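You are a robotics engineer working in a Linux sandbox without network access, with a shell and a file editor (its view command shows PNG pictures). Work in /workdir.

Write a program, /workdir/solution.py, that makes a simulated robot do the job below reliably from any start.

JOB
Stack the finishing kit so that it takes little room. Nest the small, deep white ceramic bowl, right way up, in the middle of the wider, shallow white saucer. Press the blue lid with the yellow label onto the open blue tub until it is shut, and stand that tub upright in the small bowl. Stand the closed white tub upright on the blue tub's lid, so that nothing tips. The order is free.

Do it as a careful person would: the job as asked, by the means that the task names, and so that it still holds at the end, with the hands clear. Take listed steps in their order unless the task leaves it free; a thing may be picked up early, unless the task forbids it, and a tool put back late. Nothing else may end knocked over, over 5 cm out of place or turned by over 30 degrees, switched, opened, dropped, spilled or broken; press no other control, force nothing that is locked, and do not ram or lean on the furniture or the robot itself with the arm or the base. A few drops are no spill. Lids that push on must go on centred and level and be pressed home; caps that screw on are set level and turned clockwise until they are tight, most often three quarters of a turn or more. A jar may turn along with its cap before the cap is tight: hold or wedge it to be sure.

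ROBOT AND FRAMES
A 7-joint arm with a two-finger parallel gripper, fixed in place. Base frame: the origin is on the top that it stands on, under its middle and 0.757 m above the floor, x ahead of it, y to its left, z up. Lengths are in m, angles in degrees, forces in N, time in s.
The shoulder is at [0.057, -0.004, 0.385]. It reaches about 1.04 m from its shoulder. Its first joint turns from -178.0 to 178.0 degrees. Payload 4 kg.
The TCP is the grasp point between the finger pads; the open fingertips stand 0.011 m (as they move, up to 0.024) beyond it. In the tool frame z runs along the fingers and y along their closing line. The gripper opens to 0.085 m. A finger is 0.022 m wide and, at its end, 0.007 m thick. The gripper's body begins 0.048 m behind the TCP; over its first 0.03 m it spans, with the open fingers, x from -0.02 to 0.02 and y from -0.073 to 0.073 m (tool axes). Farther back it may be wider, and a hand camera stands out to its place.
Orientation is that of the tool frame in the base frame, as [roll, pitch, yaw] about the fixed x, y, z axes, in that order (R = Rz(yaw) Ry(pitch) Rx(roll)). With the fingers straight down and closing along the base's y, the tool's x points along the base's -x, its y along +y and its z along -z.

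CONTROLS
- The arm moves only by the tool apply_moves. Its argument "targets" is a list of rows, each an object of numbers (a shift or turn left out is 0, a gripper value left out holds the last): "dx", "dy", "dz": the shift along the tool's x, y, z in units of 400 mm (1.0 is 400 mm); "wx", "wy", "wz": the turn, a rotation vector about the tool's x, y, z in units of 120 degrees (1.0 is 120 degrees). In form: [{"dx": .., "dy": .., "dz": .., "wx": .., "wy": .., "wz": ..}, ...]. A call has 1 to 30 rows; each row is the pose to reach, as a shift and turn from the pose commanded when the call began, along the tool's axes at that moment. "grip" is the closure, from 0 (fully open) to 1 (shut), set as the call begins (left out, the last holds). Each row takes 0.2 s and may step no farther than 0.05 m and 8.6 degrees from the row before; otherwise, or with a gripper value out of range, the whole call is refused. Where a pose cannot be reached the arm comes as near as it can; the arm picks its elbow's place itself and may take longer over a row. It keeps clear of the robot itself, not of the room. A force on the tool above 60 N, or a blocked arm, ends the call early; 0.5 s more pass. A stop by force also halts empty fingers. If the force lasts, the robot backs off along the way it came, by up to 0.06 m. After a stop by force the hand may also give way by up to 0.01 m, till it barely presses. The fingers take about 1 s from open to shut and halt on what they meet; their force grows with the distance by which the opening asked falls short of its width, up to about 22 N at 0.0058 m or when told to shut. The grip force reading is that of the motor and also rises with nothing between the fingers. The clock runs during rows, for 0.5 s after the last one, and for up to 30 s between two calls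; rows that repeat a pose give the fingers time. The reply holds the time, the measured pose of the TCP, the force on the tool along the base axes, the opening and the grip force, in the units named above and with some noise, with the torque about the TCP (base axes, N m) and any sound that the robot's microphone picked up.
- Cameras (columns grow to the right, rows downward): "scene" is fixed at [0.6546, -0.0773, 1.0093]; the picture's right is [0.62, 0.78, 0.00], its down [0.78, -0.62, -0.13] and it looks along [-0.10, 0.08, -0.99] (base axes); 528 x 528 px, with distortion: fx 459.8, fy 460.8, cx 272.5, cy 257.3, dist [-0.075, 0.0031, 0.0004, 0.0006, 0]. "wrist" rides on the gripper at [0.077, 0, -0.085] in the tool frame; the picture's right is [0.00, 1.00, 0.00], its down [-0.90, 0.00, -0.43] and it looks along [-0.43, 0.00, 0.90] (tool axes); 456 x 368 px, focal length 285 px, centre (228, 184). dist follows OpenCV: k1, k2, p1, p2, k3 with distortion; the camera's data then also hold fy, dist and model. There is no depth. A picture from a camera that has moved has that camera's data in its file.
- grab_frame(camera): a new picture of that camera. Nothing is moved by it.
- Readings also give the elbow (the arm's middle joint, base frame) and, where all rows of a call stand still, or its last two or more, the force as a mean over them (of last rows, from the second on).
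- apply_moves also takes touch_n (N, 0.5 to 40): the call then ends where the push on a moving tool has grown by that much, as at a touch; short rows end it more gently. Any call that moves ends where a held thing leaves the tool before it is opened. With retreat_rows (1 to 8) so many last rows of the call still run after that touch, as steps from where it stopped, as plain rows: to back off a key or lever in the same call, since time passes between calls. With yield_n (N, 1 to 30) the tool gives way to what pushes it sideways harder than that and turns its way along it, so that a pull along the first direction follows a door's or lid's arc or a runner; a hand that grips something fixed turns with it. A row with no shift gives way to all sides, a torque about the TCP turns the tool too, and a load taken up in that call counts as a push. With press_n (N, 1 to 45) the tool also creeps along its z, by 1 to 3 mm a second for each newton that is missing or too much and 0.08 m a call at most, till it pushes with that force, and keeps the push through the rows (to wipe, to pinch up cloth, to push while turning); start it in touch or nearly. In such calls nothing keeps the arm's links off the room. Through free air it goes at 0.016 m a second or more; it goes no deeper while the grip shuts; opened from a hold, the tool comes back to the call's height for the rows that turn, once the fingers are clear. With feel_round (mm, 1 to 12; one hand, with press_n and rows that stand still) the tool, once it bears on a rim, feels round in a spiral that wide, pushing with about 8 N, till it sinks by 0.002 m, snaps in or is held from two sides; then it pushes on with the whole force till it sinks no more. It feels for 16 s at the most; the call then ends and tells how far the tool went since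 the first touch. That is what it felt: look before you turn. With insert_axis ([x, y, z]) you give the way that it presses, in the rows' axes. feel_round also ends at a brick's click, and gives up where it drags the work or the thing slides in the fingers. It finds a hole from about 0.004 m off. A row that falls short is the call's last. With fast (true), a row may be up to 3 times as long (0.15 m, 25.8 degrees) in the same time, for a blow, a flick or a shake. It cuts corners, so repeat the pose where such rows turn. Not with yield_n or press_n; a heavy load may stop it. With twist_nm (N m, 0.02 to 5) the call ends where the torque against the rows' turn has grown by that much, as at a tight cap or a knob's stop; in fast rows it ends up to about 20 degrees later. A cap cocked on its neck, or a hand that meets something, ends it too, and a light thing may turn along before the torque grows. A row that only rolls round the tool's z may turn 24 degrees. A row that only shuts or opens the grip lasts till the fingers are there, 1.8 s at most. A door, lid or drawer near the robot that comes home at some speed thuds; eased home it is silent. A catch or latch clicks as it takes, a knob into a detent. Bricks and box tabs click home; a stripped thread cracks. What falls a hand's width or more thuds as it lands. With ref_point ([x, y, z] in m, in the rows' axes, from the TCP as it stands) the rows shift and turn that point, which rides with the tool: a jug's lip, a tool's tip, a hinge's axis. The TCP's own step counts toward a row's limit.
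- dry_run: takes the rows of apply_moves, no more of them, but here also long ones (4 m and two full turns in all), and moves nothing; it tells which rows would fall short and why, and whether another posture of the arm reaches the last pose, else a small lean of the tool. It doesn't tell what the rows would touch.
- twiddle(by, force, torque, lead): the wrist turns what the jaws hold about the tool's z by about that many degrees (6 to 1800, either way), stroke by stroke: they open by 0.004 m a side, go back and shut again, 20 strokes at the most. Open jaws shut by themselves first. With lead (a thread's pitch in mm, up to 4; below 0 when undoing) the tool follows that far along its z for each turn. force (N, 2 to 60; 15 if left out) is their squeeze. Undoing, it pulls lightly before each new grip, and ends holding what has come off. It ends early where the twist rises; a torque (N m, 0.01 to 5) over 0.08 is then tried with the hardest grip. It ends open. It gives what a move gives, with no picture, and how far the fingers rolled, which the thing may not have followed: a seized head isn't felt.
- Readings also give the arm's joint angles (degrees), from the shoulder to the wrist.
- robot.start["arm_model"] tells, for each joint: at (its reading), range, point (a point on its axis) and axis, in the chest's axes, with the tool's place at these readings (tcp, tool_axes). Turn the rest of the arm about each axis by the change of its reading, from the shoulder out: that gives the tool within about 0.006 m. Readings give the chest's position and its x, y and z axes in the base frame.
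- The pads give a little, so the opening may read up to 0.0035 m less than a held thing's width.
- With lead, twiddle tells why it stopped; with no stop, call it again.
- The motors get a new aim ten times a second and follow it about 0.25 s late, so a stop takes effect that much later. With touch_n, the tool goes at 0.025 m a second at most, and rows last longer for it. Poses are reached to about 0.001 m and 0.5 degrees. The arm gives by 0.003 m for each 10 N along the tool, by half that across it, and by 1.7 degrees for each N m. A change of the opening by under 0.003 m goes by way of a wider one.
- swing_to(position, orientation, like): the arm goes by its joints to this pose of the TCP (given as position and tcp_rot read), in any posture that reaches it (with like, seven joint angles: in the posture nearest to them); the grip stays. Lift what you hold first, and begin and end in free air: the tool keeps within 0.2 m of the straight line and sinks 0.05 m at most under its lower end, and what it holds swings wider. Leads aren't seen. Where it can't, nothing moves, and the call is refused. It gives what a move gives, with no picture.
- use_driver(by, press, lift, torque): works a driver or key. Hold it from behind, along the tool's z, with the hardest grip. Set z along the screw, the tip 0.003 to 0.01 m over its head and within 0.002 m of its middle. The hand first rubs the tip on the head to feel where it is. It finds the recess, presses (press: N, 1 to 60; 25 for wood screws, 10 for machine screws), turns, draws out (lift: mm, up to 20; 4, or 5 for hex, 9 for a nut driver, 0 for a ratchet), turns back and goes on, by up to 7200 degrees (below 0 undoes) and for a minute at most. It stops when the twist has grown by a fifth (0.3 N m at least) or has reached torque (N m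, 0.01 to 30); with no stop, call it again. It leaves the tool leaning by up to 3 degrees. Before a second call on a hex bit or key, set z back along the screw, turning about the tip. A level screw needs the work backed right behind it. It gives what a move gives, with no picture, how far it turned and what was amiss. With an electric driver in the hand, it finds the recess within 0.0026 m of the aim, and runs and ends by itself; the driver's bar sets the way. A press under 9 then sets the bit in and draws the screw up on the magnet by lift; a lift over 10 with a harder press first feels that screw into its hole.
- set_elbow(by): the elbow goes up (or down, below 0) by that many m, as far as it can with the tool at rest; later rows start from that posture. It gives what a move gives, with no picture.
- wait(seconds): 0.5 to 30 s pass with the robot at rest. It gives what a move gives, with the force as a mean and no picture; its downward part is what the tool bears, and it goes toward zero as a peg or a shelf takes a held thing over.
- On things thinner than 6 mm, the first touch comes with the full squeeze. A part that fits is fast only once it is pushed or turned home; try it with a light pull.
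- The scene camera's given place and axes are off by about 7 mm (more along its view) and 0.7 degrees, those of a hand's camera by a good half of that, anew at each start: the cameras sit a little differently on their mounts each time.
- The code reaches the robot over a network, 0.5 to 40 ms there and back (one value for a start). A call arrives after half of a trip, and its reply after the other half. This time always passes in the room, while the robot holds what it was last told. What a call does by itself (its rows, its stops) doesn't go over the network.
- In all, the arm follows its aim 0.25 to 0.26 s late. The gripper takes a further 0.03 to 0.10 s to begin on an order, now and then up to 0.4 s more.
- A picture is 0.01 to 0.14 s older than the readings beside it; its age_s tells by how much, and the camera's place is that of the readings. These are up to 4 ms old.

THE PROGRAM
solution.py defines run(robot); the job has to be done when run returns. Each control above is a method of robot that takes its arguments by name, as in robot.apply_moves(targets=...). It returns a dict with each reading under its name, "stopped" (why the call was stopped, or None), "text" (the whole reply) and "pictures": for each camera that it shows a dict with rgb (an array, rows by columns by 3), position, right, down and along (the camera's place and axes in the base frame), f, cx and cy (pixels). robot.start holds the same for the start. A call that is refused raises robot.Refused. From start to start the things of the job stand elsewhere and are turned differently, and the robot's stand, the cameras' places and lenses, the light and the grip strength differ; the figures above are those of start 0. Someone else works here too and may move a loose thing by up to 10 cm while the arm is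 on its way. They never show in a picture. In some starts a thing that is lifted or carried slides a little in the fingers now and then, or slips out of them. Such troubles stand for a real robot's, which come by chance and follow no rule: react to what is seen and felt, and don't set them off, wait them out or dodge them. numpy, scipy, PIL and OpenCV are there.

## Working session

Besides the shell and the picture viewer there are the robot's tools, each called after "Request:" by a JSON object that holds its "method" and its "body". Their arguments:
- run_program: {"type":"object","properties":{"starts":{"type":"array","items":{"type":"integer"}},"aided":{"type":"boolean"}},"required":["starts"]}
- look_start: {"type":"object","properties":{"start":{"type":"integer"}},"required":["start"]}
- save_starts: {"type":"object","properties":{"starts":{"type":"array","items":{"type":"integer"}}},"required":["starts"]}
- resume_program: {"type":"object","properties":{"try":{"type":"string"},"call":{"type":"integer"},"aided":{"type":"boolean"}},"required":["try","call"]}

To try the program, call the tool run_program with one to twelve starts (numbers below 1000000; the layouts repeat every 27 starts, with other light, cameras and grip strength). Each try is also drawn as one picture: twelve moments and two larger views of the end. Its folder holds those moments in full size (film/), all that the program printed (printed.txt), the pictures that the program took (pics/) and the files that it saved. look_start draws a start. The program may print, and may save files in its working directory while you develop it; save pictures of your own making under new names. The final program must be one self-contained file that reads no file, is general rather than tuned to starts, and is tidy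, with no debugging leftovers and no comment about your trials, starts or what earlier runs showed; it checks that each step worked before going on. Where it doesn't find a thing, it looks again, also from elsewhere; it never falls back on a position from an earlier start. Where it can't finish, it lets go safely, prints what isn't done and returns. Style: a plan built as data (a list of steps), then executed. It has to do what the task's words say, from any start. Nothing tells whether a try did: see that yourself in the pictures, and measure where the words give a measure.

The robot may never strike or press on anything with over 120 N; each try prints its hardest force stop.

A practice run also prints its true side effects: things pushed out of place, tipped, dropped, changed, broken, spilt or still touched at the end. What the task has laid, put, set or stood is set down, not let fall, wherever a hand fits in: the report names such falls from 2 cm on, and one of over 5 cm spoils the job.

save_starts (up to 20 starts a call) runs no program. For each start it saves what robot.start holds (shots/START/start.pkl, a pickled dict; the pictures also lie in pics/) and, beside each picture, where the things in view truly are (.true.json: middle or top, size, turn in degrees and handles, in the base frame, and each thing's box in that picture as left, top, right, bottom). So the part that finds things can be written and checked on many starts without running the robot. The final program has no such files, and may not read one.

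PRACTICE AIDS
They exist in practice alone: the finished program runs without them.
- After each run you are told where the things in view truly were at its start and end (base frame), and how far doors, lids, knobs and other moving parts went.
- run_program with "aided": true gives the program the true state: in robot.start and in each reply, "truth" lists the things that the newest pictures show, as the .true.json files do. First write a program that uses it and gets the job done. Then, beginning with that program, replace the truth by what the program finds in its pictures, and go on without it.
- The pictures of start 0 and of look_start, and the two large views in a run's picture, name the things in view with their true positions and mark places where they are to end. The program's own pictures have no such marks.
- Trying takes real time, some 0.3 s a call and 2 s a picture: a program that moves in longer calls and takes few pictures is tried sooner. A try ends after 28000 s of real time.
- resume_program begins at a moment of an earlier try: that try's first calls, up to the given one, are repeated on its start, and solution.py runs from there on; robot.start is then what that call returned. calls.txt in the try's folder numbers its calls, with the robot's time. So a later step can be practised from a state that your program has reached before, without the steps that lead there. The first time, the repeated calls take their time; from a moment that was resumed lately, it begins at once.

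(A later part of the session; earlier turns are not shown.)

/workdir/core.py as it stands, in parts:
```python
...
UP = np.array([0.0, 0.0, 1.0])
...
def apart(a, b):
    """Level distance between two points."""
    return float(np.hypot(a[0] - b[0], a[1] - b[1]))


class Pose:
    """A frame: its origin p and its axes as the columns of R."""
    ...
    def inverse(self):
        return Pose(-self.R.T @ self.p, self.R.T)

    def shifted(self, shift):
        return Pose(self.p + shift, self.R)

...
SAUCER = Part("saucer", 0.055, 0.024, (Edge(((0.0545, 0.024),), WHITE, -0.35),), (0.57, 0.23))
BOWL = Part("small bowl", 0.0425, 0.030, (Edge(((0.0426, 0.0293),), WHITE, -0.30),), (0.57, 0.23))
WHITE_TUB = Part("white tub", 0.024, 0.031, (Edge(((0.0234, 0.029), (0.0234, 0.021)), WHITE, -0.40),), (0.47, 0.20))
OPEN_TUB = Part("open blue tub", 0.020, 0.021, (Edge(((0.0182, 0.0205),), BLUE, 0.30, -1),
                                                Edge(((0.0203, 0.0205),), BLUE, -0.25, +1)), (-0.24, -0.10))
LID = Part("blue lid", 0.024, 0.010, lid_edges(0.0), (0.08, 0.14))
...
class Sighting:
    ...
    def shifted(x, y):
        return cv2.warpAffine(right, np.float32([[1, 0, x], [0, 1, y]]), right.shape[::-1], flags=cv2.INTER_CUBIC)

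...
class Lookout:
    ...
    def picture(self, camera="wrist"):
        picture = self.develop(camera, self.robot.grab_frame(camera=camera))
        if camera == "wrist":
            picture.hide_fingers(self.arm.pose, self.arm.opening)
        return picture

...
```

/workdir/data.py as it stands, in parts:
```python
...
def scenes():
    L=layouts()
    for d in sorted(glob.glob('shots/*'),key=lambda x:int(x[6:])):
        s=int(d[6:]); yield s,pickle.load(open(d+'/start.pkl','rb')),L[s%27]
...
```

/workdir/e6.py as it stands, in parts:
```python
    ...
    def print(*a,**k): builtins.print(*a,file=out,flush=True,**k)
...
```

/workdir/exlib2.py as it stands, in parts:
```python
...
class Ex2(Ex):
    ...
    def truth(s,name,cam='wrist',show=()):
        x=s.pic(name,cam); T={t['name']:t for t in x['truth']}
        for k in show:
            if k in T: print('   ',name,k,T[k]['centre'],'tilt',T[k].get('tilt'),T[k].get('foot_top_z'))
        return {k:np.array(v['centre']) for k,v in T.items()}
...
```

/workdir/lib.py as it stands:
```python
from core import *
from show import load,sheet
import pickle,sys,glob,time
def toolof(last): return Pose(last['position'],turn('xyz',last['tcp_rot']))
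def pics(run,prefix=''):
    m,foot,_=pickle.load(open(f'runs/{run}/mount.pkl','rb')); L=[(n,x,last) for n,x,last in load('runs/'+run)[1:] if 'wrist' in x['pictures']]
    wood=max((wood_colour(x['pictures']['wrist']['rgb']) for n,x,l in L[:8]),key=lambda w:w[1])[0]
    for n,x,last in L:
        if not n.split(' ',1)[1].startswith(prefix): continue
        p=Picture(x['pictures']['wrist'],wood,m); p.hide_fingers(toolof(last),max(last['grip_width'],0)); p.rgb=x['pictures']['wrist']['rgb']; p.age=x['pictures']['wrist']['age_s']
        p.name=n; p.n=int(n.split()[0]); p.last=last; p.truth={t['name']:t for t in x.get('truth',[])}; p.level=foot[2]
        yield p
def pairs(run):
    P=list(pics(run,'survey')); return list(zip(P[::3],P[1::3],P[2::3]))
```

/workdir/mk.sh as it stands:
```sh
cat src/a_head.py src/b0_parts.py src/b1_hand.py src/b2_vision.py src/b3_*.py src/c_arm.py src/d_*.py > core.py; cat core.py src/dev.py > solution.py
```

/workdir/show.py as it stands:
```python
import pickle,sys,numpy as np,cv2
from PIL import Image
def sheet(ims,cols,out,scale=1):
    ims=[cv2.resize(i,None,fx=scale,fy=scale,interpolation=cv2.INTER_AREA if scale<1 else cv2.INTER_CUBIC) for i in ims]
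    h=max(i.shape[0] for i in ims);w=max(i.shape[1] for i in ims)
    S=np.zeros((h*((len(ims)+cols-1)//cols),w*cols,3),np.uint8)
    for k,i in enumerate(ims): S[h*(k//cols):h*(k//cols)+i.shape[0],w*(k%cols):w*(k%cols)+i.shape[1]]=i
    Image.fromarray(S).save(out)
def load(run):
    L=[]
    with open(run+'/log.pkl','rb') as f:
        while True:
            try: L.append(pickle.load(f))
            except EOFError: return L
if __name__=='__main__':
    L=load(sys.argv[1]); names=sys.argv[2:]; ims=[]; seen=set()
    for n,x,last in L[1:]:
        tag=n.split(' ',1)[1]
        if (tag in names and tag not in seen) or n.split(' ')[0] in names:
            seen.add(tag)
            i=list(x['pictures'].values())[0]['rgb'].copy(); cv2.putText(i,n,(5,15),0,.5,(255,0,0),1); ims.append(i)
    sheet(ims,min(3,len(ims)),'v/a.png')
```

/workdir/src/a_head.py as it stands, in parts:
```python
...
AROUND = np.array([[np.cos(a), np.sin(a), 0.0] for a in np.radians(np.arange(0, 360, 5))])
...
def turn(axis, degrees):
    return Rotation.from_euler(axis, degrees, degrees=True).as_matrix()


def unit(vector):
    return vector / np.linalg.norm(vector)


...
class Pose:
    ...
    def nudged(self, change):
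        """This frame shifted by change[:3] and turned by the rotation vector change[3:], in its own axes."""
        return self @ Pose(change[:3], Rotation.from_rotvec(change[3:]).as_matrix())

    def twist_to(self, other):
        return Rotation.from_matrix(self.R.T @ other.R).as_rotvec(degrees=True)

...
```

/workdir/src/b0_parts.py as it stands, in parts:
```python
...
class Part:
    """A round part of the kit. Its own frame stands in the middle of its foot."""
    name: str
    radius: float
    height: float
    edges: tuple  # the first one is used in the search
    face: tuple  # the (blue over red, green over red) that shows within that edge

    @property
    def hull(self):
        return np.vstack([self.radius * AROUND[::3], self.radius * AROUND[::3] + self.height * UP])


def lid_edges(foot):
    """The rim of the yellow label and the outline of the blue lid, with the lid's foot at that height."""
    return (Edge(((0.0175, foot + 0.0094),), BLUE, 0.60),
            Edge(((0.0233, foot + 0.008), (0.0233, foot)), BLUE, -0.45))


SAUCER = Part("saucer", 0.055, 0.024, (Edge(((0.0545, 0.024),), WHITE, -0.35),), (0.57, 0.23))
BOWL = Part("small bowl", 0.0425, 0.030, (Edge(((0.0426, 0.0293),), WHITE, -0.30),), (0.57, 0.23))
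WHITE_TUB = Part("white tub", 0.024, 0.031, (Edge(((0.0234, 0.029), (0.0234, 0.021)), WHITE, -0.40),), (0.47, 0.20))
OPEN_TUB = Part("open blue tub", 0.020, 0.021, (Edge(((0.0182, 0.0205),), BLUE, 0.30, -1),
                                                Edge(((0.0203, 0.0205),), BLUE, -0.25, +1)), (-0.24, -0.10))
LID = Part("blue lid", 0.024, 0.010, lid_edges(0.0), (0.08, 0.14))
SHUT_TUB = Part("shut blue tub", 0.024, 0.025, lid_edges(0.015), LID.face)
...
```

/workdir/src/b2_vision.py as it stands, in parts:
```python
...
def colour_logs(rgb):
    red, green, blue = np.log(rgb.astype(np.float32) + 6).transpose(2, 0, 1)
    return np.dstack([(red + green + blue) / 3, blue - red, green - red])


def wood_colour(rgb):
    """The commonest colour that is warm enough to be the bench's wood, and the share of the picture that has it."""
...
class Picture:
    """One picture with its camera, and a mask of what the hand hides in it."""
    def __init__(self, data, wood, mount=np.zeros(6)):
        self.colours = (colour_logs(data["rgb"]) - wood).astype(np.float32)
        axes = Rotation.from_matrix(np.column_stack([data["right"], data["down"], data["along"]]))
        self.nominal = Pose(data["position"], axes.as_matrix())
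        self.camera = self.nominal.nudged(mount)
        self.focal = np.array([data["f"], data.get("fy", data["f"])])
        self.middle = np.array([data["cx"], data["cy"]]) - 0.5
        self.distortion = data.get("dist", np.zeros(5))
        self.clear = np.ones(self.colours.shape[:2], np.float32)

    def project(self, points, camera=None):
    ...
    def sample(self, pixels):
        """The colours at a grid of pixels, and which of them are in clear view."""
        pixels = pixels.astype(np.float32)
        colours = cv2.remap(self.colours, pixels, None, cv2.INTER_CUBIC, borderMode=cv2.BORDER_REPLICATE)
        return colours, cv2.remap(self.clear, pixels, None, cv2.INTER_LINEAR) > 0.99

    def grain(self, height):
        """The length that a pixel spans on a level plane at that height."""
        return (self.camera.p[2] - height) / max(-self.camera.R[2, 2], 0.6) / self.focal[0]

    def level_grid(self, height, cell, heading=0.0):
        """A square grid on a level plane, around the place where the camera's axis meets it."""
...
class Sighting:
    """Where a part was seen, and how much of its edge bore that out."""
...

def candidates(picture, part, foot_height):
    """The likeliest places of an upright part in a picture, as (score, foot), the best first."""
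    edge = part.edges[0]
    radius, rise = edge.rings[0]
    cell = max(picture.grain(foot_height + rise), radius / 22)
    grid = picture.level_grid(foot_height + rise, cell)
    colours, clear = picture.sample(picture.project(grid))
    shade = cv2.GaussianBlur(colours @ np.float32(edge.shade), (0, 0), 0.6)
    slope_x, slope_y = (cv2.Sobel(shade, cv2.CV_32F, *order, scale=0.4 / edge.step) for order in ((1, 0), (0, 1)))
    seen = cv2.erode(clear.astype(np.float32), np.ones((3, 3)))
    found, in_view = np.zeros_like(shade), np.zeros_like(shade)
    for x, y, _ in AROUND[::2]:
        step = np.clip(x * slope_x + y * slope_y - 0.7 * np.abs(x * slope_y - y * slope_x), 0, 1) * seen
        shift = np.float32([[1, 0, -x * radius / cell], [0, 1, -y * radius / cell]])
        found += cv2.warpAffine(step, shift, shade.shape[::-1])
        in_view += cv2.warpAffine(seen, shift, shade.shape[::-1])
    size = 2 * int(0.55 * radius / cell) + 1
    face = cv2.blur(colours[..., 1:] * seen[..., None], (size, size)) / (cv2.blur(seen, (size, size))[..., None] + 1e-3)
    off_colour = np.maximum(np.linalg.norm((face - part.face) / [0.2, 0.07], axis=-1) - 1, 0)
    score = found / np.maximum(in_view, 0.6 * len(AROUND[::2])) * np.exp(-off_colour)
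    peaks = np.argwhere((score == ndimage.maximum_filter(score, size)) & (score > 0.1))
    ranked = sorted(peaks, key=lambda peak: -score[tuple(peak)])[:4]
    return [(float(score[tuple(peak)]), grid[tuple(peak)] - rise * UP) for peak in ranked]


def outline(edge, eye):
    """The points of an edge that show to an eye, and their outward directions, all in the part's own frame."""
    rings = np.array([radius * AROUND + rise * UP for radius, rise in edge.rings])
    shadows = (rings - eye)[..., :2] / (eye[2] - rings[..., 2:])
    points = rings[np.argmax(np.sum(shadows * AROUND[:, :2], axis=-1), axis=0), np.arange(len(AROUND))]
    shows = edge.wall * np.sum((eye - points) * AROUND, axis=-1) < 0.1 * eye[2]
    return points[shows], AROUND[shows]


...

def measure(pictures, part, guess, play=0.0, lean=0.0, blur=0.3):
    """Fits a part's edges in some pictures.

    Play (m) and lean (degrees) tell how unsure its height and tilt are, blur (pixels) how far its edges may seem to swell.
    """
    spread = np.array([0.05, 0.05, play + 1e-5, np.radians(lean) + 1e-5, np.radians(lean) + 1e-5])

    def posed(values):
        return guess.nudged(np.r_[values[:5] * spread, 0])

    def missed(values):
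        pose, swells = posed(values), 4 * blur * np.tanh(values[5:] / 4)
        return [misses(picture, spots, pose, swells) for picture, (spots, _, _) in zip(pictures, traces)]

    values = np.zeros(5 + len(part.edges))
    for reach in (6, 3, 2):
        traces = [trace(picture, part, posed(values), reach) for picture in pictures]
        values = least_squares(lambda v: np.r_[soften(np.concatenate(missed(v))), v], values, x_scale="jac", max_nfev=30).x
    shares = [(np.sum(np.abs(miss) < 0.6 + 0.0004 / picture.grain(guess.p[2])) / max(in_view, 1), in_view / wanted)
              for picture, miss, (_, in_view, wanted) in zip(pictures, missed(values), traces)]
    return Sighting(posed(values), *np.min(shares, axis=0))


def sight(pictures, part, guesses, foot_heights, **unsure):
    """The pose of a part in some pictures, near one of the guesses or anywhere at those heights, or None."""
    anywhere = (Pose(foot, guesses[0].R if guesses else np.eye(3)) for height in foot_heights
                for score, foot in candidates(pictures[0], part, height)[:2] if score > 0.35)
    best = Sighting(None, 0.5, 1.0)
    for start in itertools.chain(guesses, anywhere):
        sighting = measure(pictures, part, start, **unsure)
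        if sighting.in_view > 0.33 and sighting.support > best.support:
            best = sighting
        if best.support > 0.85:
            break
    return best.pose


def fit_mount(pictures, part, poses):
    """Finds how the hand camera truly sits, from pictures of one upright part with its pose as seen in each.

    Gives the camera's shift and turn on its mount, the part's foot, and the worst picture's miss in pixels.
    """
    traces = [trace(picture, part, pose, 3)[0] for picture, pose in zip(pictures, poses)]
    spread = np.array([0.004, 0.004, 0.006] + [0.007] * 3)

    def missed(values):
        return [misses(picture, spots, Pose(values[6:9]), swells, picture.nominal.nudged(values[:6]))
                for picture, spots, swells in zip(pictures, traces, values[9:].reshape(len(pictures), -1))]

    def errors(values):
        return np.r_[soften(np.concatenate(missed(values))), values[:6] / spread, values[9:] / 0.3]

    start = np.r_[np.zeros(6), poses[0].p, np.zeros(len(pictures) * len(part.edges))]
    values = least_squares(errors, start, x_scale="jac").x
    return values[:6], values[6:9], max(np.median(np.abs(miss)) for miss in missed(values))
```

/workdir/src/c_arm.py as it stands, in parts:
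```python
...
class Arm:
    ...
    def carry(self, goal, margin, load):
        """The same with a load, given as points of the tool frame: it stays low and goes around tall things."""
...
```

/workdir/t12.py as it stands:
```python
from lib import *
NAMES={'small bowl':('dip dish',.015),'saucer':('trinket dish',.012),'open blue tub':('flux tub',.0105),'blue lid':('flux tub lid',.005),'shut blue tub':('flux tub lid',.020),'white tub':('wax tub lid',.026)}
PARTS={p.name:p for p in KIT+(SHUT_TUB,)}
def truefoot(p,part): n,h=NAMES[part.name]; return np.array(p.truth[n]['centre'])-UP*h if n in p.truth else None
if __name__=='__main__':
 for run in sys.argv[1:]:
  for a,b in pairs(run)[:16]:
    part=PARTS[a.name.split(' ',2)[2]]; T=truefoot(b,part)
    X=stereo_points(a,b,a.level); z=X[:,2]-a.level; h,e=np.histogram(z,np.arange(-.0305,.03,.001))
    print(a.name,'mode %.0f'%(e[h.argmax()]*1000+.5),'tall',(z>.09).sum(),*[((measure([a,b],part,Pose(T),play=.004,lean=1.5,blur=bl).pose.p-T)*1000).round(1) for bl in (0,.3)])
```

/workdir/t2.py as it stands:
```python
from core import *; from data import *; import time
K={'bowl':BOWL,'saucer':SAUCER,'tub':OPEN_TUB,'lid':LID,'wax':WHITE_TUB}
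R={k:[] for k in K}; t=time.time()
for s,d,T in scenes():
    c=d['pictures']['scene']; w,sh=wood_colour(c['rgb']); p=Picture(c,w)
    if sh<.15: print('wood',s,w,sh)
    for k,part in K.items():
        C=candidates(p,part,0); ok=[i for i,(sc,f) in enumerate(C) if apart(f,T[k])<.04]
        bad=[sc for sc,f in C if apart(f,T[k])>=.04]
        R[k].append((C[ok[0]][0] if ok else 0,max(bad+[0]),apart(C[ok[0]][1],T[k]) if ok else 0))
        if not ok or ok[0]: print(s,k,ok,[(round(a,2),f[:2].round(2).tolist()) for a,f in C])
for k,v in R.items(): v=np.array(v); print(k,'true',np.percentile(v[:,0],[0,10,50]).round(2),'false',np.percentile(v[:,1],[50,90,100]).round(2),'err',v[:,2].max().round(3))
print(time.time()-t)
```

```bash
cd /workdir && python3 - <<'E'
import re
s=open('src/b2_vision.py').read()
s=s.replace('''def measure(pictures, part, guess, play=0.0, lean=0.0, blur=0.3):
    """Fits a part's edges in some pictures.

    Play (m) and lean (degrees) tell how unsure its height and tilt are, blur (pixels) how far its edges may seem to swell.
    """
    spread = np.array([0.05, 0.05, play + 1e-5, np.radians(lean) + 1e-5, np.radians(lean) + 1e-5])
''','''def measure(pictures, part, guess, drift=0.05, play=0.0, lean=0.0, blur=0.3):
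    """Fits a part's edges in some pictures.

    Drift, play and lean tell how unsure its place, height and tilt are, and blur by how many pixels edges may swell.
    """
    spread = np.array([drift, drift, play, np.radians(lean), np.radians(lean)]) + 1e-5
''')
open('src/b2_vision.py','w').write(s)
E
sh mk.sh; cat > t20.py <<'E'
from t12 import *
import os
from multiprocessing import Pool
def cases(run):
    first=None
    for p in pics(run,'p'):
        if p.name.split()[1]=='pick': part=PARTS[p.name.split(' ',2)[2]]; first=p
        elif first and NAMES[part.name][0] in p.truth and NAMES[part.name][0] in first.truth: yield part,first,p
def old(part,first,p,origin):
    U=dict(play=.001,lean=1,blur=0); a,b=toolof(first.last),toolof(p.last)
    seen0=a.inverse()@measure([first],part,origin,**U).pose; e=b@seen0
    S=[measure([p],part,e.shifted(-s*UP),**U) for s in (0,.004,.008,.012)]
    s=next((s for s in S if s.support>.85),max(S,key=lambda s:s.support))
    return s.pose@seen0.inverse()@a.inverse()@origin,s.support
def mk(**U):
  def new(part,first,p,origin):
    a,b=toolof(first.last),toolof(p.last)
    seen0=a.inverse()@measure([first],part,origin,**U).pose; e=b@seen0
    S=[measure([p],part,e.shifted(-s*UP),**U) for s in (0,.003,.006,.009,.012,.015)]
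    s=max(S,key=lambda s:s.support)
    return s.pose@seen0.inverse()@a.inverse()@origin,s.support
  return new
V=[old,mk(drift=.0003,play=.004,lean=1,blur=0),mk(drift=.0001,play=.004,lean=.5,blur=0),mk(drift=.0003,play=.004,lean=2,blur=.3),mk(drift=.001,play=.004,lean=3,blur=0)]
def job(run):
    out=[]
    for part,first,p in cases(run):
        n,h=NAMES[part.name]; T0=truefoot(first,part)
        origin=measure([first],part,Pose(T0)).pose; true=np.array(p.truth[n]['centre'])+toolof(p.last).R@toolof(first.last).R.T@(origin.p-T0)
        row=[]
        for f in V:
            pose,sup=f(part,first,p,origin); e=(pose.carry(h*UP)-true)*1000; row.append([np.hypot(*e[:2]),e[2],sup,pose.tilt-p.truth[n]['tilt']])
        out.append((run,p.n,part.name,np.array(row)))
    return out
if __name__=='__main__':
    runs=[r for r in sorted(os.listdir('runs')) if r>'010' and os.path.exists(f'runs/{r}/mount.pkl')]
    R=sum(Pool(6).map(job,runs),[])
    for name in ('small bowl','blue lid','shut blue tub','white tub'):
        A=np.array([r[3] for r in R if r[2]==name]); print(name,len(A))
        for k in range(len(V)): print('  ',k,'lat',np.percentile(A[:,k,0],[50,90,100]).round(1),'z',np.percentile(A[:,k,1],[0,10,50,90,100]).round(1),'sup',np.percentile(A[:,k,2],[0,10,50]).round(2),'tilt',np.percentile(A[:,k,3],[0,50,100]).round(1))
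E
nproc; time python3 t20.py
```

```text
2
small bowl 25
   0 lat [1.5 2.6 3.8] z [-4.4 -3.3 -0.9  1.1  6.8] sup [0.41 0.75 0.87] tilt [-7.8 -0.4  2. ]
   1 lat [0.9 1.8 3.2] z [-4.2 -2.2 -0.2  1.4  3.4] sup [0.46 0.64 0.8 ] tilt [-4.9 -0.5  2.7]
   2 lat [0.9 2.  3.6] z [-4.9 -2.2 -0.2  2.1  3.5] sup [0.32 0.4  0.66] tilt [-7.6 -1.   0.7]
   3 lat [1.  2.2 2.9] z [-4.1 -2.1 -0.3  0.9  2.9] sup [0.48 0.65 0.82] tilt [-5.1  0.2  3. ]
   4 lat [1.1 2.  2.5] z [-3.5 -2.5 -0.4  0.7  1.1] sup [0.75 0.78 0.89] tilt [-3.4  0.3  3. ]
blue lid 26
   0 lat [0.6 1.3 1.7] z [-0.9 -0.7 -0.2  0.4  0.6] sup [0.88 0.92 0.97] tilt [-1.   0.3  1. ]
   1 lat [0.6 1.2 1.4] z [-1.2 -0.9 -0.2  0.4  0.6] sup [0.88 0.92 0.96] tilt [-0.5  0.3  1.9]
   2 lat [0.5 0.9 1. ] z [-1.4 -1.1 -0.2  0.6  1.3] sup [0.4  0.89 0.95] tilt [-0.5  0.3  1.3]
   3 lat [0.6 1.1 1.4] z [-1.4 -1.1 -0.4  0.4  0.9] sup [0.91 0.93 0.97] tilt [-0.6  0.4  3.9]
   4 lat [0.6 1.3 1.6] z [-1.1 -0.8 -0.3  0.3  0.7] sup [0.89 0.92 0.97] tilt [-0.7  0.4  2.8]
shut blue tub 19
   0 lat [0.8 1.4 1.8] z [-2.6 -1.7 -1.  -0.2 -0.1] sup [0.72 0.82 0.87] tilt [0.1 0.5 1.2]
   1 lat [0.6 1.  1.1] z [-1.7 -1.6 -0.7  0.1  0.4] sup [0.74 0.8  0.87] tilt [0.2 0.6 1.1]
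   2 lat [0.6 0.8 1. ] z [-1.7 -1.5 -0.7  0.5  0.7] sup [0.7  0.79 0.86] tilt [0.2 0.7 1.1]
   3 lat [0.6 1.  1.1] z [-1.8 -1.5 -0.7  0.1  0.6] sup [0.75 0.83 0.87] tilt [0.3 0.6 1.7]
   4 lat [0.8 1.1 1.3] z [-1.9 -1.7 -0.9 -0.3  0.1] sup [0.72 0.81 0.87] tilt [0.2 0.6 2.1]
white tub 20
   0 lat [0.8 1.5 2.3] z [-2.8 -1.4 -0.3  0.3  0.6] sup [0.59 0.61 0.65] tilt [-1.9  0.2  1.2]
   1 lat [0.6 1.1 1.3] z [-1.  -0.8 -0.2  0.3  0.9] sup [0.59 0.6  0.64] tilt [-0.6  0.2  1.9]
   2 lat [0.6 1.  1.1] z [-1.  -1.  -0.3  0.4  0.9] sup [0.58 0.6  0.65] tilt [-0.7  0.2  1.7]
   3 lat [0.7 1.1 1.3] z [-1.  -0.8 -0.2  0.3  0.9] sup [0.59 0.6  0.65] tilt [0.1 0.3 2.6]
   4 lat [0.7 1.1 1.4] z [-1.3 -1.  -0.3  0.2  0.7] sup [0.6  0.62 0.65] tilt [-0.7  0.5  1.9]
real	4m45.330s
user	8m35.806s
sys	0m1.941s
```

```bash
cd /workdir && cp -r src src_v1 && python3 - <<'E'
def edit(path,*pairs):
    s=open(path).read()
    for a,b in pairs:
        assert s.count(a)==1,(path,a,s.count(a))
        s=s.replace(a,b)
    open(path,'w').write(s)

edit('src/a_head.py',('''    def twist_to(self, other):''','''    def headed(self, heading):
        """This frame turned about its own z until its x points toward that heading."""
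        z = self.R[:, 2]
        y = unit(np.cross(z, turn("z", heading)[:, 0]))
        return Pose(self.p, np.column_stack([np.cross(y, z), y, z]))

    def twist_to(self, other):'''))

edit('src/b0_parts.py',
('''    face: tuple  # the (blue over red, green over red) that shows within that edge''','''    face: tuple  # the (blue over green, green over red) that shows within that edge'''),
('''WHITE, -0.35),), (0.57, 0.23))''','''WHITE, -0.35),), (0.35, 0.26))'''),
('''WHITE, -0.30),), (0.57, 0.23))''','''WHITE, -0.30),), (0.35, 0.26))'''),
('''WHITE, -0.40),), (0.47, 0.20))''','''WHITE, -0.40),), (0.28, 0.24))'''),
('''BLUE, -0.25, +1)), (-0.24, -0.10))''','''BLUE, -0.25, +1)), (-0.16, -0.09))'''),
('''lid_edges(0.0), (0.08, 0.14))''','''lid_edges(0.0), (-0.09, 0.17))'''))

s=open('src/b2_vision.py').read()
a=s.index('def sight('); b=s.index('def fit_mount')
s=s[:a]+'''def search(picture, part, foot_heights):
    """First guesses at the pose of an upright part that may stand anywhere in a picture, at one of those heights."""
    for height in dict.fromkeys(foot_heights):
        yield from (Pose(foot) for score, foot in candidates(picture, part, height)[:2] if score > 0.35)


def tipped(part, guess):
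    """Guesses with the part tipped to each side about the middle of its top."""
    top = Pose(part.height * UP)
    return [guess @ top.nudged(np.r_[0, 0, 0, np.radians(22) * axis]) @ top.inverse() for axis in AROUND[::12]]


def sight(pictures, part, guesses, **unsure):
    """The best fit of a part in some pictures that any of the guesses leads to, or an empty sighting."""
    best = Sighting(None, 0.5, 1.0)
    for guess in guesses:
        sighting = measure(pictures, part, guess, **unsure)
        if sighting.in_view > 0.33 and sighting.support > best.support:
            best = sighting
        if best.support > 0.9:
            break
    return best


'''+s[b:]
open('src/b2_vision.py','w').write(s)
edit('src/b2_vision.py',('''    face = cv2.blur(colours[..., 1:] * seen[..., None], (size, size)) / (cv2.blur(seen, (size, size))[..., None] + 1e-3)
    off_colour = np.maximum(np.linalg.norm((face - part.face) / [0.2, 0.07], axis=-1) - 1, 0)
''','''    hues = np.dstack([colours[..., 1] - colours[..., 2], colours[..., 2]]) * seen[..., None]
    face = cv2.blur(hues, (size, size)) / (cv2.blur(seen, (size, size))[..., None] + 1e-3)
    off_colour = np.maximum(np.linalg.norm((face - part.face) / [0.14, 0.12], axis=-1) - 1, 0) * 1.5
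'''))
E
sh mk.sh; python3 t2.py
```

```text
6 tub [2] [(0.44, [-0.01, -0.12]), (0.44, [0.02, -0.12]), (0.43, [0.74, 0.24]), (0.41, [0.03, -0.12])]
wood 23 [ 4.3727384  -0.561955   -0.16989899] 0.12623393021120294
bowl true [0.92 0.98 1.  ] false [0.59 0.68 0.69] err 0.024
saucer true [0.82 0.98 1.  ] false [0.61 0.73 0.89] err 0.029
tub true [0.43 0.66 0.83] false [0.4  0.49 0.62] err 0.022
lid true [0.54 0.77 0.93] false [0.18 0.29 0.47] err 0.022
wax true [0.78 0.95 1.  ] false [0.63 0.7  0.74] err 0.025
110.21672415733337
```

```bash
cd /workdir && cat > t21.py <<'E'
# dump candidate peaks with raw score and face colours, for tuning the colour gate offline
from t12 import *
from data import scenes
import os
from multiprocessing import Pool
def raw(picture,part,foot_height):
    edge = part.edges[0]; radius, rise = edge.rings[0]
    cell = max(picture.grain(foot_height + rise), radius / 22)
    grid = picture.level_grid(foot_height + rise, cell)
    colours, clear = picture.sample(picture.project(grid))
    shade = cv2.GaussianBlur(colours @ np.float32(edge.shade), (0, 0), 0.6)
    slope_x, slope_y = (cv2.Sobel(shade, cv2.CV_32F, *order, scale=0.4 / edge.step) for order in ((1, 0), (0, 1)))
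    seen = cv2.erode(clear.astype(np.float32), np.ones((3, 3)))
    found, in_view = np.zeros_like(shade), np.zeros_like(shade)
    for x, y, _ in AROUND[::2]:
        step = np.clip(x * slope_x + y * slope_y - 0.7 * np.abs(x * slope_y - y * slope_x), 0, 1) * seen
        shift = np.float32([[1, 0, -x * radius / cell], [0, 1, -y * radius / cell]])
        found += cv2.warpAffine(step, shift, shade.shape[::-1]); in_view += cv2.warpAffine(seen, shift, shade.shape[::-1])
    size = 2 * int(0.55 * radius / cell) + 1
    face = cv2.blur(colours*seen[...,None], (size, size)) / (cv2.blur(seen, (size, size))[..., None] + 1e-3)
    score = found / np.maximum(in_view, 0.6 * 36)
    pk = np.argwhere((score == ndimage.maximum_filter(score, 5)) & (score > 0.3))
    return np.array([np.r_[score[tuple(k)],grid[tuple(k)][:2],face[tuple(k)]] for k in pk]).reshape(-1,6)
K={'bowl':BOWL,'saucer':SAUCER,'tub':OPEN_TUB,'lid':LID,'wax':WHITE_TUB}
def sc(a):
    s,d,T=a; c=d['pictures']['scene']; w,sh=wood_colour(c['rgb']); p=Picture(c,w)
    return [('scene',s,part.name,w,T[k],raw(p,part,0)) for k,part in K.items()]
def wr(run):
    out=[]; L=load('runs/'+run); w=wood_colour([x for n,x,l in L[1:] if 'wrist' in x['pictures']][0]['pictures']['wrist']['rgb'])[0]
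    for p in list(pics(run,'survey'))[::3][:16]:
        part=PARTS[p.name.split(' ',2)[2]]
        for q in [part]+{'small bowl':[SAUCER],'shut blue tub':[BOWL,WHITE_TUB],'white tub':[BOWL]}.get(part.name,[]):
            T=truefoot(p,q); 
            if T is None or q is not part and apart(T,truefoot(p,part) if truefoot(p,part) is not None else T)>.02: T=np.array([9,9,.008]) if q is WHITE_TUB else None
            if T is not None: out.append(('wrist',run+' '+p.name,q.name,w,T,raw(p,q,T[2])))
    return out
if __name__=='__main__':
    runs=[r for r in sorted(os.listdir('runs')) if r>'012' and os.path.exists(f'runs/{r}/mount.pkl')]
    with Pool(2) as P: R=sum(P.map(sc,list(scenes()),1),[])+sum(P.map(wr,runs,1),[])
    pickle.dump(R,open('v/peaks.pkl','wb'))
E
time OMP_NUM_THREADS=1 OPENBLAS_NUM_THREADS=1 python3 t21.py
cat > t22.py <<'E'
import pickle,numpy as np
R=pickle.load(open('v/peaks.pkl','rb'))
for cam in ('scene','wrist'):
  for name in ('small bowl','saucer','open blue tub','blue lid','shut blue tub','white tub'):
    F=[]
    for c,s,n,w,T,P in R:
        if c==cam and n==name:
            ok=np.hypot(*(P[:,1:3]-T[:2]).T)<(.04 if c=='scene' else .01)
            if ok.any(): b=P[ok][P[ok,0].argmax()]; F.append([b[0],b[3],b[3]+w[0],b[4]-b[5],b[5]])
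    if F: print(cam,name,len(F),*[f"{k} {np.percentile(np.array(F)[:,i],[0,10,50,90,100]).round(2)}" for i,k in enumerate(['score','L','abs','b-g','g-r'])])
E
python3 t22.py
```

```text
scene small bowl 40 score [0.92 0.98 1.   1.   1.  ] L [0.25 0.29 0.35 0.4  0.46] abs [4.61 4.72 4.91 5.04 5.14] b-g [0.31 0.31 0.34 0.35 0.36] g-r [0.22 0.22 0.23 0.24 0.25]
scene saucer 40 score [0.82 0.98 1.   1.   1.  ] L [0.37 0.53 0.6  0.64 0.71] abs [4.87 5.   5.13 5.27 5.35] b-g [0.3  0.31 0.34 0.35 0.36] g-r [0.21 0.22 0.23 0.23 0.24]
scene open blue tub 40 score [0.56 0.68 0.83 0.91 0.96] L [-0.41 -0.28 -0.16 -0.09  0.04] abs [4.13 4.17 4.36 4.57 4.68] b-g [-0.29 -0.23 -0.16 -0.08  0.01] g-r [-0.14 -0.13 -0.12 -0.09 -0.06]
scene blue lid 40 score [0.64 0.8  0.93 0.99 1.  ] L [0.15 0.19 0.24 0.27 0.29] abs [4.5  4.62 4.74 4.94 4.98] b-g [-0.25 -0.19 -0.16 -0.12 -0.12] g-r [0.1  0.1  0.11 0.12 0.12]
scene white tub 40 score [0.78 0.95 1.   1.   1.  ] L [0.43 0.51 0.55 0.6  0.62] abs [4.86 4.92 5.08 5.21 5.3 ] b-g [0.21 0.22 0.24 0.26 0.26] g-r [0.17 0.17 0.18 0.19 0.19]
wrist small bowl 93 score [0.79 0.86 0.96 1.   1.  ] L [-0.11 -0.01  0.37  0.47  0.76] abs [4.29 4.49 4.89 5.17 5.4 ] b-g [0.24 0.27 0.33 0.36 0.37] g-r [0.2  0.21 0.24 0.26 0.29]
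wrist saucer 54 score [0.73 0.81 0.96 1.   1.  ] L [0.26 0.34 0.48 0.64 0.74] abs [4.67 4.78 5.08 5.31 5.49] b-g [0.32 0.32 0.34 0.36 0.37] g-r [0.22 0.22 0.23 0.24 0.3 ]
wrist open blue tub 15 score [0.93 0.94 0.98 1.   1.  ] L [-0.29 -0.27 -0.17 -0.08 -0.01] abs [4.01 4.15 4.49 4.82 4.9 ] b-g [-0.29 -0.27 -0.25 -0.18 -0.15] g-r [-0.15 -0.15 -0.14 -0.11 -0.11]
wrist blue lid 41 score [0.99 1.   1.   1.   1.  ] L [0.   0.19 0.26 0.35 0.39] abs [4.4  4.51 4.81 5.21 5.28] b-g [-0.25 -0.23 -0.14 -0.12 -0.11] g-r [0.07 0.1  0.11 0.14 0.27]
wrist shut blue tub 39 score [0.99 1.   1.   1.   1.  ] L [0.03 0.14 0.26 0.34 0.4 ] abs [4.3  4.53 4.77 5.09 5.21] b-g [-0.26 -0.24 -0.14 -0.12 -0.11] g-r [0.07 0.09 0.11 0.14 0.18]
wrist white tub 28 score [0.69 1.   1.   1.   1.  ] L [0.42 0.47 0.56 0.65 0.82] abs [4.83 4.87 5.13 5.41 5.49] b-g [0.22 0.23 0.26 0.28 0.32] g-r [0.18 0.18 0.19 0.24 0.33]
real	2m0.725s
user	3m41.248s
sys	0m11.861s
```

```bash
cd /workdir && cat > t22.py <<'E'
import pickle,numpy as np
R=pickle.load(open('v/peaks.pkl','rb'))
F={'small bowl':(.33,.24),'saucer':(.33,.24),'open blue tub':(-.19,-.12),'blue lid':(-.16,.12),'shut blue tub':(-.16,.12),'white tub':(.26,.20)}
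def gate(P,w,name,tol,g):
    off=np.c_[P[:,4]-P[:,5],P[:,5]]-F[name]
    glare=np.clip((P[:,3]+w[0]-4.9)/.3,0,1)
    off[:,1]-=np.clip(off[:,1],0,g*glare)
    return P[:,0]*np.exp(-np.maximum(np.linalg.norm(off/tol,axis=1)-1,0))
for tol,g in (((.11,.05),.15),((.14,.06),.15)):
 print(tol,g)
 for cam in ('scene','wrist'):
  for name in F:
    A=[]
    for c,s,n,w,T,P in R:
        if c==cam and n==name and len(P):
            ok=np.hypot(*(P[:,1:3]-T[:2]).T)<(.04 if c=='scene' else .03); sc=gate(P,w,name,tol,g)
            A.append([sc[ok].max() if ok.any() else np.nan,sc[~ok].max() if (~ok).any() else 0])
    A=np.array(A)
    if len(A): print('  ',cam,name,len(A),'true',np.nanpercentile(A[:,0],[0,10,50]).round(2),'false',np.percentile(A[:,1],[50,90,100]).round(2),'margin',np.nanmin(A[:,0]-A[:,1]).round(2))
E
python3 t22.py
```

```text
(0.11, 0.05) 0.15
   scene small bowl 40 true [0.92 0.98 1.  ] false [0.57 0.68 0.69] margin 0.3
   scene saucer 40 true [0.82 0.98 1.  ] false [0.59 0.69 0.89] margin 0.11
   scene open blue tub 40 true [0.19 0.61 0.81] false [0.1  0.19 0.31] margin 0.02
   scene blue lid 40 true [0.64 0.8  0.93] false [0.07 0.12 0.26] margin 0.55
   scene white tub 40 true [0.78 0.95 1.  ] false [0.59 0.68 0.73] margin 0.19
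   wrist small bowl 93 true [0.79 0.85 0.96] false [0.41 0.5  0.6 ] margin 0.37
   wrist saucer 54 true [0.73 0.81 0.96] false [0.33 0.45 0.53] margin 0.31
   wrist open blue tub 15 true [0.93 0.94 0.98] false [0.06 0.22 0.23] margin 0.75
   wrist blue lid 41 true [0.99 1.   1.  ] false [0.02 0.03 0.05] margin 0.95
   wrist shut blue tub 39 true [0.88 0.98 1.  ] false [0.   0.05 0.1 ] margin 0.88
   wrist white tub 67 true [0.69 1.   1.  ] false [0.44 0.93 0.99] margin 0.26
(0.14, 0.06) 0.15
   scene small bowl 40 true [0.92 0.98 1.  ] false [0.57 0.68 0.69] margin 0.3
   scene saucer 40 true [0.82 0.98 1.  ] false [0.61 0.69 0.89] margin 0.11
   scene open blue tub 40 true [0.3  0.66 0.83] false [0.16 0.28 0.45] margin 0.05
   scene blue lid 40 true [0.64 0.8  0.93] false [0.12 0.18 0.35] margin 0.49
   scene white tub 40 true [0.78 0.95 1.  ] false [0.62 0.69 0.73] margin 0.19
   wrist small bowl 93 true [0.79 0.86 0.96] false [0.42 0.51 0.6 ] margin 0.37
   wrist saucer 54 true [0.73 0.81 0.96] false [0.36 0.46 0.53] margin 0.31
   wrist open blue tub 15 true [0.93 0.94 0.98] false [0.1  0.31 0.32] margin 0.67
   wrist blue lid 41 true [0.99 1.   1.  ] false [0.04 0.06 0.08] margin 0.92
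   wrist shut blue tub 39 true [0.99 1.   1.  ] false [0.   0.08 0.16] margin 0.84
   wrist white tub 67 true [0.69 1.   1.  ] false [0.46 0.93 0.99] margin 0.26
```

```bash
cd /workdir && cat > ed.py <<'E'
def edit(path,*pairs):
    s=open(path).read()
    for a,b in pairs:
        assert s.count(a)==1,(path,a,s.count(a))
        s=s.replace(a,b)
    open(path,'w').write(s)
def between(path,a,b,new):
    s=open(path).read(); i=s.index(a); j=s.index(b,i) if b else len(s)
    open(path,'w').write(s[:i]+new+s[j:])
E
python3 - <<'E'
from ed import *
edit('src/b0_parts.py',('WHITE, -0.35),), (0.35, 0.26))','WHITE, -0.35),), (0.33, 0.24))'),('WHITE, -0.30),), (0.35, 0.26))','WHITE, -0.30),), (0.33, 0.24))'),
('(0.28, 0.24))','(0.26, 0.20))'),('(-0.16, -0.09))','(-0.19, -0.12))'),('(-0.09, 0.17))','(-0.16, 0.12))'))
edit('src/b2_vision.py',('''        self.colours = (colour_logs(data["rgb"]) - wood).astype(np.float32)
''','''        self.wood, self.colours = wood, (colour_logs(data["rgb"]) - wood).astype(np.float32)
'''))
between('src/b2_vision.py','def candidates(','def outline(','''def ring_match(shade, seen, radius):
    """For each cell, how much of a circle of that radius around it has the shade stepping outward by one."""
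    shade = cv2.GaussianBlur(shade, (0, 0), 0.6)
    slope_x, slope_y = (cv2.Sobel(shade, cv2.CV_32F, *order, scale=0.4) for order in ((1, 0), (0, 1)))
    found, in_view = np.zeros_like(shade), np.zeros_like(shade)
    for x, y, _ in AROUND[::2]:
        step = np.clip(x * slope_x + y * slope_y - 0.7 * np.abs(x * slope_y - y * slope_x), 0, 1) * seen
        shift = np.float32([[1, 0, -x * radius], [0, 1, -y * radius]])
        found += cv2.warpAffine(step, shift, shade.shape[::-1])
        in_view += cv2.warpAffine(seen, shift, shade.shape[::-1])
    return found / np.maximum(in_view, 0.6 * len(AROUND[::2]))


def face_match(colours, wood, face):
    """For each cell, how like a part's face its colour is; glare clips the red, so bright faces may look greener."""
    lightness, blue, green = colours.transpose(2, 0, 1)
    glare = np.clip(0.5 * (lightness + wood[0] - 4.9), 0, 0.15)
    greener = green - face[1] - np.clip(green - face[1], 0, glare)
    return np.exp(-np.maximum(np.hypot((blue - green - face[0]) / 0.14, greener / 0.06) - 1, 0))


def candidates(picture, part, foot_height):
    """The likeliest places of an upright part in a picture, as (score, foot), the best first."""
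    edge = part.edges[0]
    radius, rise = edge.rings[0]
    cell = max(picture.grain(foot_height + rise), radius / 22)
    grid = picture.level_grid(foot_height + rise, cell)
    colours, clear = picture.sample(picture.project(grid))
    seen = cv2.erode(clear.astype(np.float32), np.ones((3, 3)))
    size = (2 * int(0.55 * radius / cell) + 1,) * 2
    faces = cv2.blur(colours * seen[..., None], size) / (cv2.blur(seen, size)[..., None] + 1e-3)
    score = ring_match(colours @ np.float32(edge.shade) / edge.step, seen, radius / cell)
    score *= face_match(faces, picture.wood, part.face)
    peaks = np.argwhere((score == ndimage.maximum_filter(score, size)) & (score > 0.2))
    ranked = sorted(peaks, key=lambda peak: -score[tuple(peak)])[:3]
    return [(float(score[tuple(peak)]), grid[tuple(peak)] - rise * UP) for peak in ranked]


''')
E
sh mk.sh; cat > t23.py <<'E'
from t12 import *
import time
run='013_start123'
V=[v for v in pairs(run) if 'small bowl' in v[0].name][1:6]
for v in V:
    t=time.time(); T=truefoot(v[0],BOWL); G=list(search(v[0],BOWL,[v[0].level]))[:1]
    a=sight(v,BOWL,G,play=.004,lean=1.5)
    print(v[0].n,'tight',round(a.support,2),round(a.pose.tilt,1))
    for U in (dict(play=.01,lean=10),):
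        for g in G+tipped(BOWL,G[0]):
            b=measure(v,BOWL,g,**U); print('    ',round(b.support,2),'tilt %.1f'%b.pose.tilt,b.pose.R[:2,2].round(2),((b.pose.carry(.015*UP)-T-.015*UP)*1000).round(1))
    print(time.time()-t)
E
OMP_NUM_THREADS=1 OPENBLAS_NUM_THREADS=1 python3 t23.py
```

```text
53 tight 0.88 0.5
     0.94 tilt 15.1 [0.16 0.2 ] [ 0.2 -1.   1.8]
     0.82 tilt 1.5 [ 0.02 -0.02] [1.5 0.9 0.9]
     0.94 tilt 15.2 [0.17 0.2 ] [ 0.1 -1.   1.6]
     0.97 tilt 16.0 [0.17 0.21] [ 0.2 -1.1  2. ]
     0.94 tilt 15.7 [0.16 0.22] [ 0.2 -1.1  1.8]
     0.97 tilt 15.2 [0.16 0.21] [ 0.3 -1.1  1.7]
     0.81 tilt 0.6 [ 0.   -0.01] [1.6 0.8 1. ]
1.913837194442749
73 tight 0.68 0.6
     0.96 tilt 14.3 [0.16 0.19] [ 0.1 -1.1  0.3]
     0.64 tilt 4.9 [-0.04 -0.08] [1.7 1.2 0.5]
     0.97 tilt 14.5 [0.16 0.19] [ 0.  -1.1  0.3]
     0.96 tilt 14.8 [0.16 0.2 ] [ 0.  -1.1  0.4]
     0.97 tilt 14.8 [0.16 0.2 ] [ 0.1 -1.2  0.4]
     0.97 tilt 14.5 [0.15 0.2 ] [ 0.1 -1.1  0.3]
     0.61 tilt 5.0 [-0.05 -0.07] [1.8 1.2 0.6]
2.0411078929901123
95 tight 0.79 0.7
     0.96 tilt 14.0 [0.16 0.19] [ 0.2 -1.   1.8]
     0.68 tilt 2.8 [-0.01 -0.05] [ 1.4  0.7 -0.2]
     0.97 tilt 14.1 [0.16 0.18] [ 0.1 -1.   1.8]
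     0.96 tilt 14.4 [0.16 0.19] [ 0.1 -1.1  1.9]
     0.96 tilt 14.4 [0.16 0.19] [ 0.1 -1.1  2. ]
     0.94 tilt 14.0 [0.15 0.19] [ 0.2 -1.1  1.9]
     0.67 tilt 2.6 [-0.02 -0.04] [ 1.5  0.7 -0.1]
2.127436399459839
113 tight 0.79 1.0
     0.96 tilt 13.8 [0.15 0.18] [ 0.1 -1.2  1.2]
     0.61 tilt 4.0 [-0.03 -0.06] [ 1.5  0.8 -0.5]
     0.94 tilt 13.8 [0.16 0.18] [ 0.1 -1.2  1.1]
     0.94 tilt 13.9 [0.16 0.18] [ 0.1 -1.2  1.2]
     0.94 tilt 14.1 [0.15 0.19] [ 0.1 -1.2  1.2]
     0.94 tilt 13.6 [0.15 0.18] [ 0.1 -1.2  1.1]
     0.61 tilt 5.1 [-0.05 -0.07] [ 1.7  0.9 -0.2]
1.99564790725708
133 tight 0.72 0.7
     0.96 tilt 14.2 [0.16 0.18] [ 0.2 -1.   2.5]
     0.58 tilt 4.9 [-0.04 -0.07] [1.7 1.  0.7]
     0.96 tilt 14.4 [0.17 0.18] [ 0.1 -1.   2.5]
     0.96 tilt 14.5 [0.17 0.19] [ 0.1 -1.1  2.4]
     0.96 tilt 14.5 [0.16 0.19] [ 0.2 -1.1  2.5]
     0.96 tilt 14.2 [0.16 0.19] [ 0.2 -1.1  2.4]
     0.57 tilt 5.3 [-0.06 -0.07] [1.9 1.  0.9]
1.9291939735412598
```

```bash
cd /workdir && for r in runs/01[0-3]*; do head -1 $r/out.txt | cut -c1-110; grep -h MOUNT $r/out.txt | cut -c1-130; done | paste - - | sed 's/   # //g; s/locate blue lid//; s/tilt//; s/tt 0//g' | awk '{print}' | cut -c1-190
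```

```text
6  [770.9, 167.3, -4.2]  0.6 err [0.9, -2.8, -4.2]  [(0.99, 1.0)]	20 MOUNT [-4.3, 1.1, -7.7] [-0.02  0.22 -0.21] foot [769.2, 170.2, -0.0] err [-0.8, 0.2, -0.0]  miss 0.38
6  [632.2, 368.9, -2.9]  0.5 err [2.2, -1.0, 0.1]  [(0.99, 1.0)]	20 MOUNT [-0.5, 1.3, -3.2] [ 0.05 -0.22  0.1 ] foot [630.7, 369.6, -3.2] err [0.7, -0.4, -0.2]  miss 0.43
6  [715.4, 171.1, -7.9]  0.3 err [-4.6, 1.1, -7.9]  [(0.99, 1.0)]	20 MOUNT [2.3, -2.8, -10.0] [-0.05 -0.03 -0.19] foot [719.3, 170.1, -0.1] err [-0.7, 0.1, -0.1]  miss 0.28
6  [388.9, 627.1, -4.4]  0.5 err [-0.1, -1.8, -4.4]  [(0.99, 1.0)]	20 MOUNT [0.3, -0.6, -5.0] [ 0.09  0.03 -0.06] foot [389.8, 628.5, -0.1] err [0.8, -0.5, -0.1]  miss 0.24
6  [626.5, 375.5, 3.1]  0.1 err [-3.5, 5.5, 6.1]  [(1.0, 1.0)]	20 MOUNT [5.5, -1.3, 5.8] [-0.14  0.1   0.06] foot [629.9, 371.1, -2.6] err [-0.1, 1.1, 0.4]  miss 0.18
8  [388.9, 627.2, -4.2]  0.5 err [-0.1, -1.7, -4.2]  [(0.99, 1.0)]	22 MOUNT [0.5, -0.4, -5.1] [ 0.15 -0.03 -0.12] foot [389.9, 628.7, -0.1] err [0.9, -0.3, -0.1]  miss 0.24
8  [627.5, 373.2, -7.3]  0.7 err [-2.6, 3.2, -4.3]  [(0.99, 1.0)]	22 MOUNT [3.5, 1.1, -6.1] [ 0.16  0.18 -0.09] foot [629.9, 369.4, -3.3] err [-0.1, -0.6, -0.3]  miss 0.23
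8  [772.0, 166.5, 5.6]  0.9 err [2.0, -3.6, 5.6]  [(0.99, 1.0)]	22 MOUNT [-5.3, -0.5, 2.6] [-0.23 -0.07  0.49] foot [769.7, 171.7, -0.2] err [-0.3, 1.7, -0.2]  miss 0.31
8  [714.6, 169.8, -6.0]  0.5 err [-5.5, -0.3, -6.0]  [(0.99, 1.0)]	22 MOUNT [2.9, -4.0, -7.0] [ 0.41 -0.39 -0.1 ] foot [721.2, 170.4, 0.1] err [1.2, 0.4, 0.1]  miss 0.30
8  [771.1, 167.9, 0.6]  1.2 err [1.1, -2.0, 0.6]  [(1.0, 1.0)]	22 MOUNT [-1.6, -1.4, 0.5] [-0.1  -0.21 -0.31] foot [771.2, 170.9, 0.0] err [1.2, 0.9, 0.0]  miss 0.25
8  [671.0, 172.7, -2.2]  1.8 err [0.9, 2.5, -2.2]  [(0.99, 1.0)]	22 MOUNT [-1.4, 2.0, -1.1] [-0.06  0.46  0.42] foot [669.0, 170.7, 0.0] err [-1.0, 0.7, 0.0]  miss 0.20
8  [669.6, 170.2, -3.7]  0.9 err [-0.4, 0.1, -3.7]  [(1.0, 1.0)]	22 MOUNT [-0.3, -1.8, -3.8] [-0.34  0.34  0.46] foot [670.1, 168.9, 0.2] err [0.1, -1.1, 0.2]  miss 0.28
8  [626.1, 369.9, -4.9]  0.3 err [-3.9, -0.1, -1.9]  [(1.0, 1.0)]	22 MOUNT [0.7, -2.1, -1.9] [ 0.29 -0.01  0.22] foot [629.8, 371.4, -2.9] err [-0.2, 1.4, 0.1]  miss 0.15
8  [820.5, 169.8, -1.0]  1.2 err [0.5, -0.1, -1.0]  [(1.0, 1.0)]	22 MOUNT [-1.1, 1.5, 0.0] [-0.03  0.1   0.08] foot [819.1, 170.3, -0.2] err [-0.9, 0.3, -0.2]  miss 0.23
8  [672.4, 171.0, 7.2]  0.5 err [2.4, 1.0, 7.2]  [(0.98, 1.0)]	22 MOUNT [0.5, 1.0, 7.0] [-0.09  0.22 -0.04] foot [670.9, 169.1, 0.1] err [0.9, -0.9, 0.1]  miss 0.37
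8  [668.2, 170.5, 7.5]  0.8 err [-1.9, 0.5, 7.5]  [(0.99, 1.0)]	22 MOUNT [1.1, -3.5, 8.4] [-0.3  -0.08  0.3 ] foot [669.5, 170.2, 0.1] err [-0.5, 0.2, 0.1]  miss 0.28
8  [715.1, 168.1, -3.8]  0.7 err [-4.9, -1.9, -3.8]  [(0.95, 1.0)]	22 MOUNT [-1.0, -3.2, -5.7] [0.13 0.01 0.25] foot [719.2, 169.9, 0.2] err [-0.8, -0.1, 0.2]  miss 0.36
8  [873.8, 167.1, -1.4]  1.5 err [3.8, -3.1, -1.5]  [(1.0, 1.0)]	22 MOUNT [-3.0, 1.7, -2.5] [-0.3  -0.03 -0.35] foot [870.2, 169.4, 0.2] err [0.2, -0.6, 0.2]  miss 0.28
8  [633.5, -257.5, -2.1]  0.3 err [-2.5, -2.5, 0.9]  [(1.0, 1.0)]	22 MOUNT [-4.0, -3.3, -0.7] [-0.31  0.18 -0.31] foot [636.5, -255.3, -2.9] err [0.5, -0.3, 0.1]  miss 0.17
```

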